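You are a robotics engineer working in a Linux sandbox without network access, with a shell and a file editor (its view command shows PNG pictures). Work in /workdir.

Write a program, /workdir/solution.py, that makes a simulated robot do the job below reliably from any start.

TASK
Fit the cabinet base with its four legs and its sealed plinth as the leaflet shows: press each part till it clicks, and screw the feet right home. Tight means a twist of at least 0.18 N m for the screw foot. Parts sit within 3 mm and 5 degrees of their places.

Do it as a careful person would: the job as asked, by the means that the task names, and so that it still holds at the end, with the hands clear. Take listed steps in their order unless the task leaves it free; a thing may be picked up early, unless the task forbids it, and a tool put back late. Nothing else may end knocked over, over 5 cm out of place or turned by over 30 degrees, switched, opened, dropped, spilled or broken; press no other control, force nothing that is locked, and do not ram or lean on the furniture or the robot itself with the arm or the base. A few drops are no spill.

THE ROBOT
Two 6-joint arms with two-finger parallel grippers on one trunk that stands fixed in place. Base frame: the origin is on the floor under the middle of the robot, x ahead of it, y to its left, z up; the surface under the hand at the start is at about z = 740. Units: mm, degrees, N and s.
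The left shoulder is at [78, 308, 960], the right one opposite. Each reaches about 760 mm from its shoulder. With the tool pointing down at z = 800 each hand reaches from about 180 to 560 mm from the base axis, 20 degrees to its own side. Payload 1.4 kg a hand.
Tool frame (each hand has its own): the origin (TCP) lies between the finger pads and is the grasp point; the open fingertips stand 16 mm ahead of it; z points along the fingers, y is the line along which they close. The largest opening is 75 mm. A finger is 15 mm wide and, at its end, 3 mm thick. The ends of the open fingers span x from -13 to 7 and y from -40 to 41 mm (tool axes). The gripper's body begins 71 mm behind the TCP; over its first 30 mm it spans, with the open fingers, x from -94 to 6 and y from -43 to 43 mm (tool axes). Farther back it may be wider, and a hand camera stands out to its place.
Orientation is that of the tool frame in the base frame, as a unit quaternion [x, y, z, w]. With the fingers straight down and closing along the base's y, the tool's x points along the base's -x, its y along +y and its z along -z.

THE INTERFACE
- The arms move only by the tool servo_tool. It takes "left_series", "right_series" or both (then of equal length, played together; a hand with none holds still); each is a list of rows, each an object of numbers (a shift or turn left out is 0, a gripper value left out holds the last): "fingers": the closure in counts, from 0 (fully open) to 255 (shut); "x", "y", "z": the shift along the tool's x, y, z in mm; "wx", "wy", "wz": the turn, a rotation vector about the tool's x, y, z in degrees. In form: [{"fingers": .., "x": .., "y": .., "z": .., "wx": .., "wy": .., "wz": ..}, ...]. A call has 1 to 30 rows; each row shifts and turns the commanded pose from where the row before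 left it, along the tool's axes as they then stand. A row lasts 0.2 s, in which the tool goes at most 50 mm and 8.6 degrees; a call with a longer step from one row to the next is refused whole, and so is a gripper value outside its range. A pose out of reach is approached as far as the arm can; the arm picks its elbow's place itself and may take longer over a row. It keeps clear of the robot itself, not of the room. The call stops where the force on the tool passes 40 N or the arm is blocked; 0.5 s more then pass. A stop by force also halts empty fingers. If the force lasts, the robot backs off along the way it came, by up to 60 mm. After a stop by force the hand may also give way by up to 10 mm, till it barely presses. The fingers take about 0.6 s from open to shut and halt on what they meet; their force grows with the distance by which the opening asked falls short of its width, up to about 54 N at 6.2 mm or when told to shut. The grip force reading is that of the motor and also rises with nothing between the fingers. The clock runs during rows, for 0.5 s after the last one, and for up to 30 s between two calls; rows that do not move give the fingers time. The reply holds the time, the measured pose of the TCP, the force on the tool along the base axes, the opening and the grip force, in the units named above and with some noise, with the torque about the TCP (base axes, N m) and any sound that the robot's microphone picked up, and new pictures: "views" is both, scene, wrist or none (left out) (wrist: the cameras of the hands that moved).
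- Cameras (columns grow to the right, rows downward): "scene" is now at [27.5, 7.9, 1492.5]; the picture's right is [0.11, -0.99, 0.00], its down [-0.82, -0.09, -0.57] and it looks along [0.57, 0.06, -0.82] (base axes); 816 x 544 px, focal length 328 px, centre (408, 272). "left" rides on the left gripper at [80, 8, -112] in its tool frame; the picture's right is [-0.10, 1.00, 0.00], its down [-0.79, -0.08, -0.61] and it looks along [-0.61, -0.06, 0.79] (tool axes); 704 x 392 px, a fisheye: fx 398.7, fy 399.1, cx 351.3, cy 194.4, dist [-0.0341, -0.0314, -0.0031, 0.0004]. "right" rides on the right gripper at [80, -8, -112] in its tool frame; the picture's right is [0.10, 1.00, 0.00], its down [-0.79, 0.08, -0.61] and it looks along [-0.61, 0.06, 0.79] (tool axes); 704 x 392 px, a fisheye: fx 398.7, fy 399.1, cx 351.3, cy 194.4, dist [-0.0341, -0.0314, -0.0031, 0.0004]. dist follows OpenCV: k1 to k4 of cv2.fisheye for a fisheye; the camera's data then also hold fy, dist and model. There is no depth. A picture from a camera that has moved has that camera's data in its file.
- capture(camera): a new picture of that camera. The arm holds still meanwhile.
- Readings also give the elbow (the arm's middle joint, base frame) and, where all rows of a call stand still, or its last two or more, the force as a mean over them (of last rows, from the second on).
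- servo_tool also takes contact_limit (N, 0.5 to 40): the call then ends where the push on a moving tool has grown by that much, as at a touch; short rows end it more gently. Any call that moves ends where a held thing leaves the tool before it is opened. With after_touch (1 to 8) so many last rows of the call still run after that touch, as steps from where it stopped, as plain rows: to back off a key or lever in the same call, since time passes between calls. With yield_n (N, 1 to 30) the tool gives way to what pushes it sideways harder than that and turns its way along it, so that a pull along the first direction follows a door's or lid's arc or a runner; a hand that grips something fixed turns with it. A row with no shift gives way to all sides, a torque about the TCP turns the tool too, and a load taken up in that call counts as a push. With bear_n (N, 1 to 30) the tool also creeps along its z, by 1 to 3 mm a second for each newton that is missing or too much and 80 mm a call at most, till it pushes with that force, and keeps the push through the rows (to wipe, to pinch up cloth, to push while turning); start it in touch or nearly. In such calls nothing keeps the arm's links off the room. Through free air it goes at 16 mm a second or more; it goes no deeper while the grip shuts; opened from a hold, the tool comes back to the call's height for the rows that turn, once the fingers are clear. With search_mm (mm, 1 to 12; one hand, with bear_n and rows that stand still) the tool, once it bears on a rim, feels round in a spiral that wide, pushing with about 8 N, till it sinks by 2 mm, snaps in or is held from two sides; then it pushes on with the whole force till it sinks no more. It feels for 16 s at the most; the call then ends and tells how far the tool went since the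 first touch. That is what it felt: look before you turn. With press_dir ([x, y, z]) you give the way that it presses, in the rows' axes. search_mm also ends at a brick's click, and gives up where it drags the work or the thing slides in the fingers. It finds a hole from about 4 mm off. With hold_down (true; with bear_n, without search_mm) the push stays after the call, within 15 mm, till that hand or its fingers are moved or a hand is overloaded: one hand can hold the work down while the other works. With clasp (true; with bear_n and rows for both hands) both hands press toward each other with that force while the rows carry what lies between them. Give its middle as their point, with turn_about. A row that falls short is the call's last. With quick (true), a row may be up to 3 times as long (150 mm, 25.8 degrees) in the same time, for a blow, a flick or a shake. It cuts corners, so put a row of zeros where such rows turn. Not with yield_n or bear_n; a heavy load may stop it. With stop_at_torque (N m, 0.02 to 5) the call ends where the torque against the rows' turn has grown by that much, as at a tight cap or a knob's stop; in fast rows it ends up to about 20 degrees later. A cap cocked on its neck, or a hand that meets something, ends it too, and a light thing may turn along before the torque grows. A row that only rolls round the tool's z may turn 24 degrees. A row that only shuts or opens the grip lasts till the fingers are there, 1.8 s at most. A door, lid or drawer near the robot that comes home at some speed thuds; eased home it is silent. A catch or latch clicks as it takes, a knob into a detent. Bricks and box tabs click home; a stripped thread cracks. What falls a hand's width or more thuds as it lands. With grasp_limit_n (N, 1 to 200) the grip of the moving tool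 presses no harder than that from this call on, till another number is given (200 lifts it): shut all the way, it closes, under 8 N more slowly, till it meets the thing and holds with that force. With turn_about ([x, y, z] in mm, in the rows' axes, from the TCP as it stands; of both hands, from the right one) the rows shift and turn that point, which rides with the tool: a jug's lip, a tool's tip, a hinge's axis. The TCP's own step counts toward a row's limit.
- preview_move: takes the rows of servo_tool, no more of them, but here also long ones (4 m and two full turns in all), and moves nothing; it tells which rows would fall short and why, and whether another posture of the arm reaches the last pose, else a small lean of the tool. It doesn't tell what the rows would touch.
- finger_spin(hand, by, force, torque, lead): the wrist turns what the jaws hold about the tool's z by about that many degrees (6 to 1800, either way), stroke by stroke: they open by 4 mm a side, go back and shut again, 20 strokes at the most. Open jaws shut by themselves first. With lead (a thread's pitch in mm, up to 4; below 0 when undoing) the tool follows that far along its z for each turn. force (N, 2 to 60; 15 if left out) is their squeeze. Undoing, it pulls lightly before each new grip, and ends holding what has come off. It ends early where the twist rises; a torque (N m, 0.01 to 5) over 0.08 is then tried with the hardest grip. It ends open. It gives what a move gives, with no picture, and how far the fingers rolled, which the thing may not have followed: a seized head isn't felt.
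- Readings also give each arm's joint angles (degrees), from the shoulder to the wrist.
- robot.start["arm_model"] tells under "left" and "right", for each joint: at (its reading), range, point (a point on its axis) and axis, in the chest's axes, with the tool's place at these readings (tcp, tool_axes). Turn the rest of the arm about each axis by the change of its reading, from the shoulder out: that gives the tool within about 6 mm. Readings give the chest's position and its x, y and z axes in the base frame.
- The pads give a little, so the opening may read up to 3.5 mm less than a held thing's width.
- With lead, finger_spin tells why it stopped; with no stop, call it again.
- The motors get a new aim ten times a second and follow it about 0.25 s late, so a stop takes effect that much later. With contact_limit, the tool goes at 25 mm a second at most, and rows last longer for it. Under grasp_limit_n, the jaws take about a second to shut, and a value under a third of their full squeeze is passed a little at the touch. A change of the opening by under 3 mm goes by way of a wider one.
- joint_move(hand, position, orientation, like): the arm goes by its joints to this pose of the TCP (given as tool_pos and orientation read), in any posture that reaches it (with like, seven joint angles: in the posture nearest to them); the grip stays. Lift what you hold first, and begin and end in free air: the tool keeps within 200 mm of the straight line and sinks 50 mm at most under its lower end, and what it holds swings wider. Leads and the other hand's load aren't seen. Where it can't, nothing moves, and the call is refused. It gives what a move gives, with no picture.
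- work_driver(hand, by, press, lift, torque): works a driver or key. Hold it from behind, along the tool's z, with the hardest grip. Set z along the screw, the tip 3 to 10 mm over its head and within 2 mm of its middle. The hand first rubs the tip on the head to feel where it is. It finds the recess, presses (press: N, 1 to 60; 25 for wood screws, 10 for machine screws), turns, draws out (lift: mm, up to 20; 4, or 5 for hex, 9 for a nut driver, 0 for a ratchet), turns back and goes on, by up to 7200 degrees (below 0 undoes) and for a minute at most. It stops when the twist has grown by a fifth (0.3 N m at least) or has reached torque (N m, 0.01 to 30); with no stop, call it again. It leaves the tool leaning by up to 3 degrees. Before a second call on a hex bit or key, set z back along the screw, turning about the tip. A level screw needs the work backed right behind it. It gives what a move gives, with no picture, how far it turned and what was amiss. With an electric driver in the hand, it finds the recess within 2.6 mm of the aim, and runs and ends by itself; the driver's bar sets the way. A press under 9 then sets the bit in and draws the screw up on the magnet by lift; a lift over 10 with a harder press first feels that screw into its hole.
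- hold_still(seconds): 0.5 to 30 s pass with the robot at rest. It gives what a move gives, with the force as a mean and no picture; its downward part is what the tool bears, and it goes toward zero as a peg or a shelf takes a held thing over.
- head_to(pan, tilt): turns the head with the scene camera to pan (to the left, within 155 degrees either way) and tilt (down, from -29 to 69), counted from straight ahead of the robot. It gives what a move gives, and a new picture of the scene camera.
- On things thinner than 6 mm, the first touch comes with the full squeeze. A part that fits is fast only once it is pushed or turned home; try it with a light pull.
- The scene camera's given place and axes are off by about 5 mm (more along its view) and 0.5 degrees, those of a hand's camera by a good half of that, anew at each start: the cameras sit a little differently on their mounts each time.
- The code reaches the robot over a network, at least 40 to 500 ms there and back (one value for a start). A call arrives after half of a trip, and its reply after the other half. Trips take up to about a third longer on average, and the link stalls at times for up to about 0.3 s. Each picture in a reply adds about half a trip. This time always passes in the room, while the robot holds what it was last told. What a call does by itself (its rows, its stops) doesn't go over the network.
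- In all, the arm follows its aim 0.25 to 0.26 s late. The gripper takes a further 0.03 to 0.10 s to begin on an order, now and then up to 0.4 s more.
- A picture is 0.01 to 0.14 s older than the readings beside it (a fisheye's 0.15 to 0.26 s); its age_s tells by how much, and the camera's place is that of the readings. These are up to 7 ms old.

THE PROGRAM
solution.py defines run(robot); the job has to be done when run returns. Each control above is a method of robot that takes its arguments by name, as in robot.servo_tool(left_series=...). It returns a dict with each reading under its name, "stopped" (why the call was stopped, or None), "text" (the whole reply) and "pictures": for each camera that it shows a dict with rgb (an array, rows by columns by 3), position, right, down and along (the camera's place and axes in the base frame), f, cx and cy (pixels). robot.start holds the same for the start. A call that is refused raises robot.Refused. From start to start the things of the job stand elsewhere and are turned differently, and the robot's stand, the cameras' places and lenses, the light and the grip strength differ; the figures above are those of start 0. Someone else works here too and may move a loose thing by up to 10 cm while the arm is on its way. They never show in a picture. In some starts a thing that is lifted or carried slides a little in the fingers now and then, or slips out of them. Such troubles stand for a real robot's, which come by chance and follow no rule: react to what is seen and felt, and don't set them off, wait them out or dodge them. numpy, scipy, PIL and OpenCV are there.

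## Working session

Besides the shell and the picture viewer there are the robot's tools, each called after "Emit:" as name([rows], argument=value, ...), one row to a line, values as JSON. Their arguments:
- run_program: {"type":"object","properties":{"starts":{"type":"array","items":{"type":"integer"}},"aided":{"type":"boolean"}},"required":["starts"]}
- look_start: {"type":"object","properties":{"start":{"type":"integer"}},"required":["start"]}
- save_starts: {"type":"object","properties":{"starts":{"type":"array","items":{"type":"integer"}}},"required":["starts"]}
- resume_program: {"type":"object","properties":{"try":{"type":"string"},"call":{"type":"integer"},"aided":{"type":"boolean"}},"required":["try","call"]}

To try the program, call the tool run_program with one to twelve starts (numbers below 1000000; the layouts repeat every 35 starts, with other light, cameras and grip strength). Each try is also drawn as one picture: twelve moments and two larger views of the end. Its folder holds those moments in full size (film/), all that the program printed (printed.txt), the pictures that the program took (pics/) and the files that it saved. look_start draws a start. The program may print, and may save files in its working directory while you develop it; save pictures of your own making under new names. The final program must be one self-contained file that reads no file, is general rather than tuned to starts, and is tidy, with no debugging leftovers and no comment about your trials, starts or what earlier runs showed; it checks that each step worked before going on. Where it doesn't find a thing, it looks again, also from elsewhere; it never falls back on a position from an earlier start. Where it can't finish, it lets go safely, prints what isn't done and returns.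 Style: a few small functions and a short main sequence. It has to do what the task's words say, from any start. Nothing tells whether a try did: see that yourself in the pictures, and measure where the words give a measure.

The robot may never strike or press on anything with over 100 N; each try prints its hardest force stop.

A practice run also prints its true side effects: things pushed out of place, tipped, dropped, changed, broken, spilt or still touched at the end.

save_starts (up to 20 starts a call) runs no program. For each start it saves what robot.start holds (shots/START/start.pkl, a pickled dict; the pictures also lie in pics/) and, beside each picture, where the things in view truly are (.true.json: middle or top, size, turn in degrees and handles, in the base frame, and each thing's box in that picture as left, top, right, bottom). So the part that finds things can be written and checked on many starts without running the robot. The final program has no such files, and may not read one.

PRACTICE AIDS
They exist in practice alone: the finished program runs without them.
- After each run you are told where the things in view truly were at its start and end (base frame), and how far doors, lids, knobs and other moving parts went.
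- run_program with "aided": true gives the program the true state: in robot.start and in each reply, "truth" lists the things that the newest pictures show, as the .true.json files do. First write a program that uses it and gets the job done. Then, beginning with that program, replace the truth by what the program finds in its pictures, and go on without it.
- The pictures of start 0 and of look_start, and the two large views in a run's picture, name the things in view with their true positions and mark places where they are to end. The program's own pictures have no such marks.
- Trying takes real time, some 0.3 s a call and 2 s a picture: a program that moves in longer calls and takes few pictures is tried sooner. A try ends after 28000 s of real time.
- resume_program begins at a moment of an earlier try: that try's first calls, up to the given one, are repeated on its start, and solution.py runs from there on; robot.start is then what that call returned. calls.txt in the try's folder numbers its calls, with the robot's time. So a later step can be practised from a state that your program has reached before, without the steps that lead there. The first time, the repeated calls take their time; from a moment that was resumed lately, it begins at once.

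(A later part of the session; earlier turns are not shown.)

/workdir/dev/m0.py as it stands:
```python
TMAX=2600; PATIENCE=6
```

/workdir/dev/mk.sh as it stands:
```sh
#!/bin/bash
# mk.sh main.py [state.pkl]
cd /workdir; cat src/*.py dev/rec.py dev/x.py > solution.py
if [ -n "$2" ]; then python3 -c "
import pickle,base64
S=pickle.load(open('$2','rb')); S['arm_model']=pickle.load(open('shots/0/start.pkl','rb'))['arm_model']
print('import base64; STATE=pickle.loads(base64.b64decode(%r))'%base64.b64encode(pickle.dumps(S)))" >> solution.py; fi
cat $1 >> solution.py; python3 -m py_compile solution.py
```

```bash
cd /workdir; cat src/i_insert.py
```

```text
# ---------------------------------------------------------------- putting a part in its seat

PLINTH = [93.3 * Y]
SEATS = {shape: [shift(place + height * Z) for place in places] for shape, height, places in (   # in the leaflet's order
    (SOCKET, 6.5, HOLES), (TUBE, 45, HOLES), (CLIP, 36, HOLES[:2]), (FOOT, 82, HOLES), (BOARD, 46, PLINTH), (STRIP, 91, PLINTH))}
DEPTH = {SOCKET: 11, TUBE: 17, CLIP: 55.5, FOOT: 21.5, BOARD: 13.5, STRIP: 8}   # how far a part goes in


def offset(bench, arm, seat):
    """How far the held thing's lower end is from its place in the seat."""
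    tip = arm.held.shape.bottom * Z
    return carry(arm.tool @ arm.grip, tip) - carry(bench.panel.T @ seat, tip)


def landmarks(bench, arm, view, screens):
    """What a view shows of the panel and of the fixed parts nearest to a hand, as one shape."""
    hole = min(carry(bench.panel.T, HOLES), key=lambda hole: norm(hole - arm.tool[:3, 3]))
    parts = [part for part in bench.all(SOCKET, TUBE) if norm(part.at - hole) < 60] + bench.all(BOARD)
    edges = [seen_edges(view, part.shape, bench.panel.T @ part.seat, set(screens) - {part})
             for part in [bench.panel] + [part for part in parts if part.home]]
    return Shape("landmarks", boxes=PANEL.boxes, step=99, marks=moved_edges(np.vstack(edges), inv(bench.panel.T)))


def panel_in(bench, arm, view):
    """The panel's pose as a view of an arm's work has it; a view that shows little of it may leave it as it is."""
    if arm.held:
        arm.held.T = arm.tool @ arm.grip
    screens = [thing for thing in bench.around(bench.panel) if thing.shape not in (TRAY, LEAFLET)]
    found = fit([view], landmarks(bench, arm, view, screens), bench.panel.T, (0.3, 0.3, 0.5, 3, 3, 1),
                (12, 8, 5, 3, 2), prior=level(bench.panel.T, TABLE + 18))
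    show('t', view, [(landmarks(bench, arm, view, screens), found.T)]); print('  panel', round(found.support, 2), found.count, untwist(inv(bench.panel.T) @ found.T))  #DBG
    if found.support > 0.42:
        return found.T
    if found.count > 70:
        raise Setback("the panel is not where it was")
    return bench.panel.T


def look_at_work(bench, arm):
    """The views of a working hand and of one that watches it, brought into register on the panel."""
    views = [arm.look()]
    bench.move_panel(panel_in(bench, arm, views[0]))
    if bench.other(arm).watching:
        views.append(arm.hide_in(bench.other(arm).look()))
        views[1].T = bench.panel.T @ inv(panel_in(bench, arm, views[1])) @ views[1].T
    return views


def post_watcher(bench, arm, thing):
    """Takes the other hand, if it can, to where it sees a thing and the panel from beside the working hand."""
    watcher, screens, across = bench.other(arm), bench.around(thing), arm.tool[:3, 1]
    blank = watcher.look()

    def merit(q):
        view = copy(blank)
        view.T, view.free = watcher.camera_at(q), blank.free.copy()
        shown = len(seen_edges(arm.hide_in(view), thing.shape, thing.T, screens))
        panel = min(len(seen_edges(view, PANEL, bench.panel.T, [thing])), 140)
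        return shown ** 2 * panel * (0.1 + abs(unit(thing.at - view.T[:3, 3]) @ across))

    for q in sorted(vantages(bench, watcher, thing.at - 20 * Z, (270, 350), 55), key=merit)[:-6:-1]:
        with suppress(Setback):
            print('watch', q, merit(q), unit(thing.at - watcher.camera_at(q)[:3, 3]) @ arm.tool[:3, :3] * 10)  #DBG
            travel(bench, watcher, q, OPEN)
            watcher.watching = True
            return


def hover(bench, arm, seat):
    """Brings the held thing above its seat; gives the handiest of the seat's equivalent poses."""
    thing, rise = arm.held, DEPTH[arm.held.shape] + 25
    hold = arm, Grip(inv(arm.grip), arm.width, 0)
    ways = ways_to_hold(bench, thing, bench.panel.T @ seat, rise, [hold])
    if not ways:
        raise Setback(f"the {thing.shape.name} sits badly in the fingers")
    stand_off = 15 * Y * (thing.shape is BOARD)
    travel(bench, arm, arm.reach(ways[hold][1] @ shift(stand_off) @ inv(arm.grip) + shift(rise * Z) - np.eye(4)))
    seat, thing.T = inv(bench.panel.T) @ ways[hold][1], arm.tool @ arm.grip
    if not thing.shape.rings and not bench.other(arm).watching:
        post_watcher(bench, arm, thing)
    check_grip(arm, look_at_work(bench, arm))
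    return seat


def misfit(bench, arm, seat):
    """How far sideways of their places the held thing's ends are."""
    shape = arm.held.shape
    ends = [shape.bottom * Z] if shape.rings else [115 * X, -115 * X]
    return norm((carry(arm.tool @ arm.grip, ends) - carry(bench.panel.T @ seat, ends))[:, :2], axis=1).max()


def enter(bench, arm, seat):
    """Dips the held thing into the seat's mouth, trying round about it until it slips in."""
    shape, depth, clicks = arm.held.shape, DEPTH[arm.held.shape], arm.clicks
    for k in range(12):
        poised = shift((depth + 4) * Z + carry(turn(Z * 137.5 * k), np.sqrt(max(k - 1, 0)) * X)) @ seat
        for _ in range(5):
            arm.hop(bench.panel.T @ poised @ inv(arm.grip))
            if misfit(bench, arm, poised) < 1.2:
                check_grip(arm, look_at_work(bench, arm))
            state(bench, arm, poised, 'poised')  #DBG
            if misfit(bench, arm, poised) < 0.9:
                break
        arm.move(shift(-(9 + offset(bench, arm, poised)[2]) * Z) @ arm.tool, 1.5, load=0)
        state(bench, arm, seat, f'dip {k}')  #DBG
        arm.send([arm.aim + arm.lead_for(arm.q, carry(arm.grip, shape.bottom * Z), -(7 if shape is STRIP else 3) * Z)])
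        state(bench, arm, seat, f'bear {k}')  #DBG
        miss = offset(bench, arm, seat)
        if thread_takes(bench, arm, seat) if shape is FOOT else arm.clicks > clicks or miss[2] < depth - 4 and norm(miss[:2]) < 4:
            return
        arm.relax()
        if k == 0 and not bench.other(arm).watching:
            post_watcher(bench, arm, arm.held)
    raise Setback(f"the {shape.name} does not go in")


def push(bench, arm, seat, force):
    """Bears down on the held thing with a force, following it down."""
    height = max(offset(bench, arm, seat)[2] - 3, 0)
    q = arm.reach(shift(height * Z) @ bench.panel.T @ seat @ inv(arm.grip))
    arm.send([q + arm.lead_for(q, carry(arm.grip, arm.held.shape.bottom * Z), -force * Z)] * 2)
    state(bench, arm, seat, f'push {force}')  #DBG


def press_home(bench, arm, seat, clicks):
    """Presses harder and harder until there are more than so many clicks, or the thing is at its stop."""
    if offset(bench, arm, seat)[2] > 12:
        arm.move(shift(5 * Z) @ bench.panel.T @ seat @ inv(arm.grip), 5, load=0)
    for force in range(4, 13 if arm.held.shape in (CLIP, BOARD) and bench.panel.at[1] < -20 else 29, 4):
        if arm.clicks <= clicks:
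            push(bench, arm, seat, force)
    return arm.clicks > clicks


def looks_home(bench, arm, thing):
    """Sees where a thing is in its seat, and whether that is right home."""
    views, shape, screens = look_at_work(bench, arm), thing.shape, bench.around(thing)
    home, fits = bench.panel.T @ thing.seat, []
    heights = [shift(up * Z) for up in np.arange(-1, DEPTH[shape] + 2)]
    spread = (0.3, 0.3, 5, 0.5, 0.5, 4) if shape.rings else (1, 1, 0.5, 1, 1, 3)
    for angle in range(-180, 180, 6) if shape is CLIP else [0]:
        for _, T in likeliest(views, shape, home @ turn(Z * angle), heights, 2, 1, screens):
            fits.append((fit(views, shape, T, spread, (5, 3, 2), screens), 1 if angle else 1.06))
    found = max(fits, key=lambda item: (item[0].support - 0.3) * item[0].count * item[1])[0]
    [show(f'f{k}', v, [(shape, found.T)]) for k, v in enumerate(views)]; print('  inspect', shape.name, round(found.support, 2), found.count, untwist(inv(home) @ found.T), tr(shape, home[:3, 3]))  #DBG
    if found.support < 0.33:
        if len(views) > 1:
            raise bench.lose(thing)
        thing.T = home
        return False
    thing.T, (_, slope, yaw, _, _, height) = found.T, untwist(inv(home) @ found.T)
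    return height + 2 * abs(slope) * (not shape.rings) < 2.2 and abs(yaw) * (shape is CLIP) < 2
```

```bash
cd /workdir; cat src/j_screw.py src/k_main.py
```

```text
# ---------------------------------------------------------------- screwing a foot home

LEAD = 5.0      # mm a turn
THREAD = 1400   # how far a started foot turns until it is home
TIGHT = 0.42    # N m as read, which leaves the 0.18 asked for a wide margin for the joints' friction


def spin(arm, T, grip, angle, step, lead=0.0):
    """As much as can be reached of the path that turns a grip clockwise about a pose's axis."""
    path = []
    for turned in np.linspace(0, angle, int(abs(angle) / step) + 2)[1:]:
        q = arm.joints_for(T @ twist([0, 0, -turned, 0, 0, -turned * lead / 360]) @ grip, 1)
        if q is None:
            break
        path.append(q)
    return path


def thread_takes(bench, arm, seat):
    """Gives the held foot a first turn and tries it with a light pull."""
    foot, clicks = shift(-1 * Z) @ arm.tool @ arm.grip, arm.clicks
    arm.follow(spin(arm, foot, inv(arm.grip), 40, 6, LEAD), load=arm.lead_for(arm.q, PINCH, -3 * Z))
    state(bench, arm, seat, 'turned')  #DBG
    start, started = arm.tool, inv(bench.panel.T) @ arm.tool @ arm.grip
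    arm.relax()
    for lift in range(3, 12, 2):
        arm.move(shift(lift * Z) @ start, 2, load=0)
        state(bench, arm, seat, 'pulled')  #DBG
        if arm.clicks < clicks:   # the pull has drawn the tube out of its socket's catch
            if not press_home(bench, arm, started, arm.clicks):
                min(bench.all(TUBE), key=lambda tube: apart(tube.T, foot)).home = False
            return True
        if arm.tool[2, 3] > start[2, 3] + 2.2:
            return False
        if arm.force[2] < -4.5:
            break
    return True


def longest_stroke(bench, foot):
    """The arm and the grip (in the seat's frame) that can turn a foot furthest, and how far."""
    strokes, home = [], bench.panel.T @ foot.seat
    for arm, grip in product(bench.arms, grips_at(13 * Z, 51, range(-15, 61, 15))):
        tools = [turn(-Z * angle) @ grip.T for angle in range(0, 360, 10)]
        free = [awkwardness(bench, arm, home @ tool, 70, [foot], 40) < 70 for tool in tools]
        strokes += [(arm, tool, 10 * (2 * free + [False])[k:].index(False) - 10 - grip.cost) for k, tool in enumerate(tools)]
    arm, tool, angle = max(strokes, key=lambda stroke: stroke[2])
    if angle < 20:
        raise Setback("there is no room to turn a foot")
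    return arm, tool, angle


def wind(arm, path, free):
    """Turns the gripped foot along a path of single degrees, briskly while it is known to run free
    and then feeling its way; gives the angle turned and whether the foot bears the twist."""
    turned, step, stiff = 0, max(free, 2), 0
    while turned < len(path) - 1:
        goal = min(turned + step, len(path) - 1)
        if arm.follow(path[goal:turned:-8][::-1], load=arm.lead_for(path[goal], PINCH, -3 * Z), stop_at_torque=0.6):
            turned, step, stiff = int(np.argmin(norm(np.array(path) - arm.q, axis=1))), 2, stiff + 11
        else:
            turned, stiff = goal, stiff + min(step, 6) * (arm.torque[2] > 0.25)
            step = int(np.clip(35 * (TIGHT - arm.torque[2]), 1, min(step + 2, 12)))
        print('    wind', turned, arm.torque[2], stiff, (arm.aim - arm.q)[5].round(1), arm.force)  #DBG
        if stiff > 32 or stiff and arm.torque[2] > TIGHT:
            return turned, True
    return turned, False


def screw_home(bench, foot):
    """Screws a started foot in, stroke by stroke, until it is down and tight; one that turns
    on and on has missed its thread and is started anew."""
    arm, tool, stroke = longest_stroke(bench, foot)
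    print('stroke', arm.side, stroke, tilt(tool))  #DBG
    park(bench, bench.other(arm))
    travel(bench, arm, arm.reach(above(bench.panel.T @ foot.seat @ tool, 40)), 70)
    while not foot.home:
        look_at_work(bench, arm)
        foot.T = shift(max(THREAD - foot.turned, 0) * LEAD / 360 * Z) @ bench.panel.T @ foot.seat
        arm.settle(foot.T @ tool)
        arm.set_fingers(0)
        print('  foot', foot.turned, arm.width, tr(FOOT, foot.at))  #DBG
        if abs(arm.width - 50) > 5:
            raise bench.lose(foot)
        if foot.turned > THREAD + 500:
            arm.held, arm.grip, arm.span, foot.turned = foot, inv(tool), arm.width, 0
            withdraw(arm, 35)
            enter(bench, arm, hover(bench, arm, foot.seat))
            return let_go(arm)
        turned, tight = wind(arm, [arm.q] + spin(arm, foot.T, tool, stroke, 1, LEAD), THREAD - 60 - foot.turned)
        foot.turned += turned
        arm.relax()
        arm.set_fingers(70)
        if tight and foot.turned < THREAD - 150:
            raise Setback("a foot is stiff before it is home")
        if not tight:
            arm.follow(spin(arm, foot.T @ twist([0, 0, -turned, 0, 0, -turned * LEAD / 360]), tool, -turned, 8))
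        foot.home = tight
    withdraw(arm)


# ---------------------------------------------------------------- the job

PATIENCE = 20   # how many setbacks are put up with


def set_up(bench):
    """Finds the panel, calibrates on it and notes what the hands have to keep off."""
    bench.things, bench.scene_error = bench.all(STAND), np.eye(4)
    for arm in bench.arms:
        park(bench, arm)
    scene = bench.scene()
    seen = find_panel(scene)
    if seen is None:
        bench.robot.head_to(pan=CHANCE.uniform(-15, 15), tilt=CHANCE.uniform(50, 65))
        raise Setback("the base panel is not to be seen")
    bench.panel = Thing(PANEL, seen, np.eye(4))
    bench.things.append(bench.panel)
    calibrate(bench, scene)
    scene = overview(bench)
    seen = find_panel(scene)
    if seen is None or apart(seen, bench.panel.T) > 8:
        raise Setback("the base panel has been moved")
    find_furnishings(bench, scene)


def choose(bench, shape):
    """Shares the loose parts of a kind out among their seats; gives the next part and its seat, each
    with the ways to hold the part there.  Tall parts go to the least handy seats first."""
    things = [thing for thing in bench.all(shape) if thing.seat is None]
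    seats = [seat for seat in SEATS[shape] if not any(thing.seat is seat for thing in bench.all(shape))]
    if not things:
        raise Setback(f"no {shape.name} is to be seen")
    now = [ways_to_hold(bench, thing, thing.T) for thing in things]
    astray = [thing for thing in things if (abs(carry(inv(bench.panel.T), thing.at)) < 140).all()]
    then = [ways_to_hold(bench, (astray + things)[0], bench.panel.T @ seat, DEPTH[shape] + 25) for seat in seats]
    costs = np.array([[min(cheapest(first, second)[0], 300) for second in then] for first in now])
    order = min(permutations(range(len(seats)), len(things)), key=lambda order: costs[range(len(things)), order].sum())
    pairs = [(things[i] not in astray, len(then[k]) * (-1 if shape is SOCKET else 1), i, k)
             for i, k in enumerate(order) if then[k]]
    print('choose', shape.name, costs.round().tolist(), [len(w) for w in now], [len(w) for w in then], order)  #DBG
    if not pairs:
        raise Setback(f"the place for a {shape.name} cannot be reached")
    *_, i, k = min(pairs)
    return things[i], now[i], seats[k], then[k]


def draw_near(bench, arm):
    """Slides the panel towards the robot by the held socket, if its far seats are hard to reach."""
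    wanted = max(carry(bench.panel.T, PLINTH)[0, 0] - 515, carry(bench.panel.T, HOLES)[:, 0].max() - 545)
    rim, way = carry(bench.panel.T, PANEL.points * [1, 1, 0] - 5 * Z), 0
    fitted = [thing for thing in bench.things if thing.seat is not None]

    def gap(way):
        return bench.clearance(np.c_[rim - way * X, 0 * rim[:, 0]], fitted)

    while way < wanted and gap(way + 5) > min(6, gap(0) - 2) and awkwardness(
            bench, arm, shift(-(way + 5) * X) @ arm.tool, 60, [bench.panel], 50) < 100:
        way += 5
    if way > 20:
        arm.relax()
        before = arm.tool
        arm.move(shift(-way * X) @ before, 5, load=0)
        bench.move_panel(level(arm.tool @ inv(before) @ bench.panel.T, TABLE + 18))
        print('drawn', wanted, way, untwist(bench.panel.T), arm.force, arm.torque)  #DBG


def finish(bench, arm, place):
    """Presses the held part home, lets go of it and, unless it has clicked, looks at it."""
    thing = arm.held
    if press_home(bench, arm, place, 0) and thing.shape is SOCKET:
        draw_near(bench, arm)
    let_go(arm)
    if arm.clicks < 1 and not looks_home(bench, arm, thing):
        raise Setback(f"a {thing.shape.name} is not quite home")
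    thing.T, thing.home = bench.panel.T @ thing.seat, True


def put_in(bench, shape):
    """Brings a loose part into its seat; a foot is only started in its thread."""
    for _ in range(6):
        thing, now, seat, then = choose(bench, shape)
        hold = cheapest(now, then)[1]
        if hold:
            break
        regrip(bench, thing, now, then)
    else:
        raise Setback(f"no grip was found for a {shape.name}")
    (arm, grip), thing.T = hold, now[hold][1]
    print('plan', shape.name, arm.side, seat[:2, 3], 'pitch', round(180 - tilt(grip.T)), grip.T[:3, 3], grip.width)  #DBG
    pick_up(bench, arm, thing, grip)
    arm.clicks, place = 0, hover(bench, arm, seat)
    thing.seat = seat
    enter(bench, arm, place)
    return let_go(arm) if shape is FOOT else finish(bench, arm, place)


def put_right(bench, thing):
    """Presses a part again that is not home yet; a clip or the board is lifted and put in anew."""
    ways = ways_to_hold(bench, thing, bench.panel.T @ thing.seat)
    if not ways:
        raise Setback(f"the {thing.shape.name} cannot be reached")
    (arm, grip), (_, same) = min(ways.items(), key=lambda way: way[1][0])
    symmetry, loose = inv(bench.panel.T @ thing.seat) @ same, thing.shape in (CLIP, BOARD)
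    approach(bench, arm, shift((thing.at - same[:3, 3]) * Z) @ same @ grip.T)
    post_watcher(bench, arm, thing)
    thing.home = looks_home(bench, arm, thing) and loose
    if not thing.home:
        thing.T = pose(same[:3, :3], thing.at) if thing.shape in LEGS else thing.T @ symmetry
        take_hold(bench, arm, thing, grip)
        arm.clicks, place = 0, thing.seat @ symmetry
        if loose:
            arm.move(above(arm.tool, DEPTH[thing.shape] + 25 - offset(bench, arm, place)[2]), 5)
            enter(bench, arm, hover(bench, arm, thing.seat))
        finish(bench, arm, place)


def fit_next(bench, shape):
    """Takes the next step with the parts of a kind."""
    thing = next((thing for thing in bench.all(shape) if thing.seat is not None and not thing.home), None)
    if thing is None:
        put_in(bench, shape)
    elif shape is FOOT:
        screw_home(bench, thing)
    else:
        put_right(bench, thing)


def free_hands(bench):
    """Puts down what the hands still hold, and parks them."""
    for arm in sorted(bench.arms, key=lambda arm: arm.held is not None):
        thing = arm.held
        arm.send([])
        if thing and abs(arm.width - arm.span) < 5 and not (thing.seat is not None and arm.clicks > 0):
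            arm.relax()
            withdraw(arm, 50 + 25 * (thing.shape is CLIP))
            put_aside(bench, arm)
        elif thing or arm.tool[2, 3] < TABLE + 140:
            let_go(arm)
            if thing and thing.seat is None:
                bench.lose(thing)
        park(bench, arm)


def unfinished(bench):
    return [shape for shape, seats in SEATS.items() if sum(thing.home for thing in bench.all(shape)) < len(seats)]


def work(bench):
    """Goes on with the job from where it stands."""
    if not bench.all(TRAY):
        set_up(bench)
    free_hands(bench)
    while unfinished(bench):
        shape = unfinished(bench)[0]
        if not shape.rings:   # long parts show better now that the small ones have been cleared away
            bench.things = [thing for thing in bench.things if thing.shape is not shape or thing.seat is not None]
        take_stock(bench, shape)
        checkpoint(bench)  #DBG
        fit_next(bench, shape)


def run(robot):
    bench = Bench(robot)
    bench = resume(robot, bench)  #DBG
    for _ in range(PATIENCE):
        try:
            work(bench)
            break
        except (Setback, robot.Refused, ValueError) as setback:
            print("Setback:", setback)
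            print(traceback.format_exc().count('File'), [f.name for f in traceback.extract_tb(setback.__traceback__)])  #DBG
    for _ in range(3):
        with suppress(Setback, robot.Refused):
            free_hands(bench)
            break
    left = ", ".join(shape.name for shape in unfinished(bench))
    print(f"Not done: {left}" if left else "The legs and the plinth are fitted.")
```

```bash
cd /workdir; echo "TMAX=2800; PATIENCE=8" > dev/m0.py; dev/mk.sh dev/m0.py; wc -l solution.py; cat dev/rec.py dev/x.py
```

```text
2071 solution.py
# ---- development harness
import pickle, sys, time, traceback
np.set_printoptions(precision=1,suppress=True,linewidth=200)
_LOG=[]; _VIEWS=[]; _OUT=open('log.txt','w'); _print=print
def print(*a): _print(f'[{_N[0]}]',*a,file=_OUT,flush=True)
_N=[0]; TRUTH={}
class Rec:
    def __init__(s,r): s._r=r; s.start=r.start; s.Refused=r.Refused; TRUTH['t']=r.start.get('truth')
    def __getattr__(s,n):
        def f(**k):
            r=getattr(s._r,n)(**k); _N[0]+=1
            if r.get('truth'): TRUTH['t']=r['truth']
            _LOG.append((n,k,{a:b for a,b in r.items() if a!='pictures'}))
            ex=[l for l in r['text'].split('\n') if not l.startswith(('t:','left_','right_','chest','head','taken','stops so far','left joints','right joints'))]
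            if ex or r['stopped']: print('   >>',ex,r['stopped'])
            return r
        return f
_look=Arm.look
def _l(s,*a,**k):
    v=_look(s,*a,**k); _VIEWS.append(dict(n=_N[0],side=s.side,T=v.T,q=v.q,tool=v.tool,w=s.width,truth=TRUTH['t'])); v.n=_N[0]; return v
Arm.look=_l
def show(name,view,items,size=420,gamma=.6,pad=1.3,screens=()):
    px=[view.project(seen_edges(view,s,T,screens if k else ())[:,:3]) for k,(s,T) in enumerate(items)]
    a=np.vstack([p for p,(s,T) in zip(px,items) if s is not PANEL or len(items)==1])
    if not len(a): a=np.array([[0,0],[700,390.]])
    c=(a.min(0)+a.max(0))/2; r=max(10,(a.max(0)-a.min(0)).max()/2*pad); k=size/2/r*(-1 if view.lens is not None else 1)
    M=np.array([[k,0,size/2-k*c[0]],[0,k,size/2-k*c[1]]])
    im=(view.rgb[...,::-1]/255)**gamma*255; im[view.free<.5,0]+=25
    im=np.ascontiguousarray(np.clip(cv2.warpAffine(np.float32(im),M,(size,size),flags=cv2.INTER_CUBIC),0,255).astype(np.uint8))
    for p,col in zip(px,[(0,0,255),(0,255,0),(255,255,0),(0,255,255)]*9):
        for u in p@M[:,:2].T+M[:,2]: cv2.circle(im,tuple(int(x*8) for x in u),7,col,-1,cv2.LINE_AA,3)
    cv2.imwrite(f'd{_N[0]:04d}_{name}.jpg',im)
def dump(bench,name='state'):
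    pickle.dump(dict(n=_N[0],things=[(t.shape.name,t.T,(t.seat,t.home)) for t in bench.things],scene_error=bench.scene_error,extra=dict(table=bench.table,bare=bench.bare),
        arms=[{**{k:getattr(a,k) for k in('errors','mount','aim','lean','play','grip')},'held':bench.things.index(a.held) if a.held in bench.things else None} for a in bench.arms]),open(f'{name}{_N[0]:04d}.pkl','wb'))
def restore(robot,S):
    from numpy import array
    robot.start.setdefault('arm_model',S['arm_model']); robot.start['pictures']={h:dict(rgb=np.zeros((9,9,3)),f=1,cx=0,cy=0,position=[0,0,0],along=[0,0,1.],down=[0,1.,0]) for h in('left','right')}
    b=Bench(robot); sh={s.name:s for s in globals().values() if isinstance(s,Shape)}
    b.things=[mkthing(sh[n],T,f) for n,T,f in S['things']]; b.panel=[t for t in b.things if t.shape is PANEL][0]; b.scene_error=S['scene_error']; b.__dict__.update(S.get('extra',{}))
    for a,d in zip(b.arms,S['arms']):
        a.__dict__.update(d); a.held=None if d['held'] is None else b.things[d['held']]
    _N[0]=S['n']; return b
def harness(main):
    def run(robot):
        t0=time.time(); c0=time.process_time()
        try: main(Rec(robot))
        except Exception: print(traceback.format_exc()); _print('EXC',traceback.format_exc()[-300:])
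        print('real',time.time()-t0,'cpu',time.process_time()-c0,'pics',len(_VIEWS))
        pickle.dump((_LOG,_VIEWS),open('log.pkl','wb'))
    return run
def true_things(truth):
    sh={s.name:s for s in (SOCKET,TUBE,FOOT,CLIP,BOARD)}; out=[]
    for t in truth:
        if t['name'] in sh:
            T=shift(t['centre'])@turn(Z*t['yaw'])@shift({'plinth clip':-8.5*Y,'plinth board':5*Y}.get(t['name'],0*Y)); out.append(Thing(sh[t['name']],T))
    return out
def mkthing(s,T,f):
    if not isinstance(f,tuple): f=(np.eye(4) if s is PANEL else None,False)
    return Thing(s,T,f[0] if f[0] is None or s is PANEL else min(SEATS[s],key=lambda x:apart(x,f[0])),f[1])
def tr(shape,near):
    return [(t['centre'],t['yaw'],t['tilt']) for t in TRUTH['t'] or [] if t['name']=={'sealing strip':'plinth seal'}.get(shape.name,shape.name) and norm(np.array(t['centre'])-near)<50],[(t['centre'][:2],t['yaw']) for t in TRUTH['t'] or [] if 'panel' in t['name']]
def state(b,a,seat,tag=''):
    goal=b.panel.T@seat; P=inv(goal)@a.tool@a.grip; o=offset(b,a,seat); print('   ',tag,o,'rot',untwist(P)[:3],'F',a.force,tr(a.held.shape,goal[:3,3])[0] if tag in('poised','pulled') else '')
def checkpoint(b):
    b.arms[0].send([]); dump(b); print('== t',_LOG[-1][2]['t'],'cpu',round(time.process_time()),'home',sum(t.home for t in b.things))
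    if _LOG[-1][2]['t']>TMAX or sum(t.home for t in b.things)>=NMAX: raise KeyError('stop')
def resume(robot,b): return restore(robot,STATE) if 'STATE' in globals() else b
TMAX=2600; NMAX=99
_run=run
@harness
def run(robot):
    if 'STATE' in globals(): restore(robot,STATE)
    _run(robot)
```

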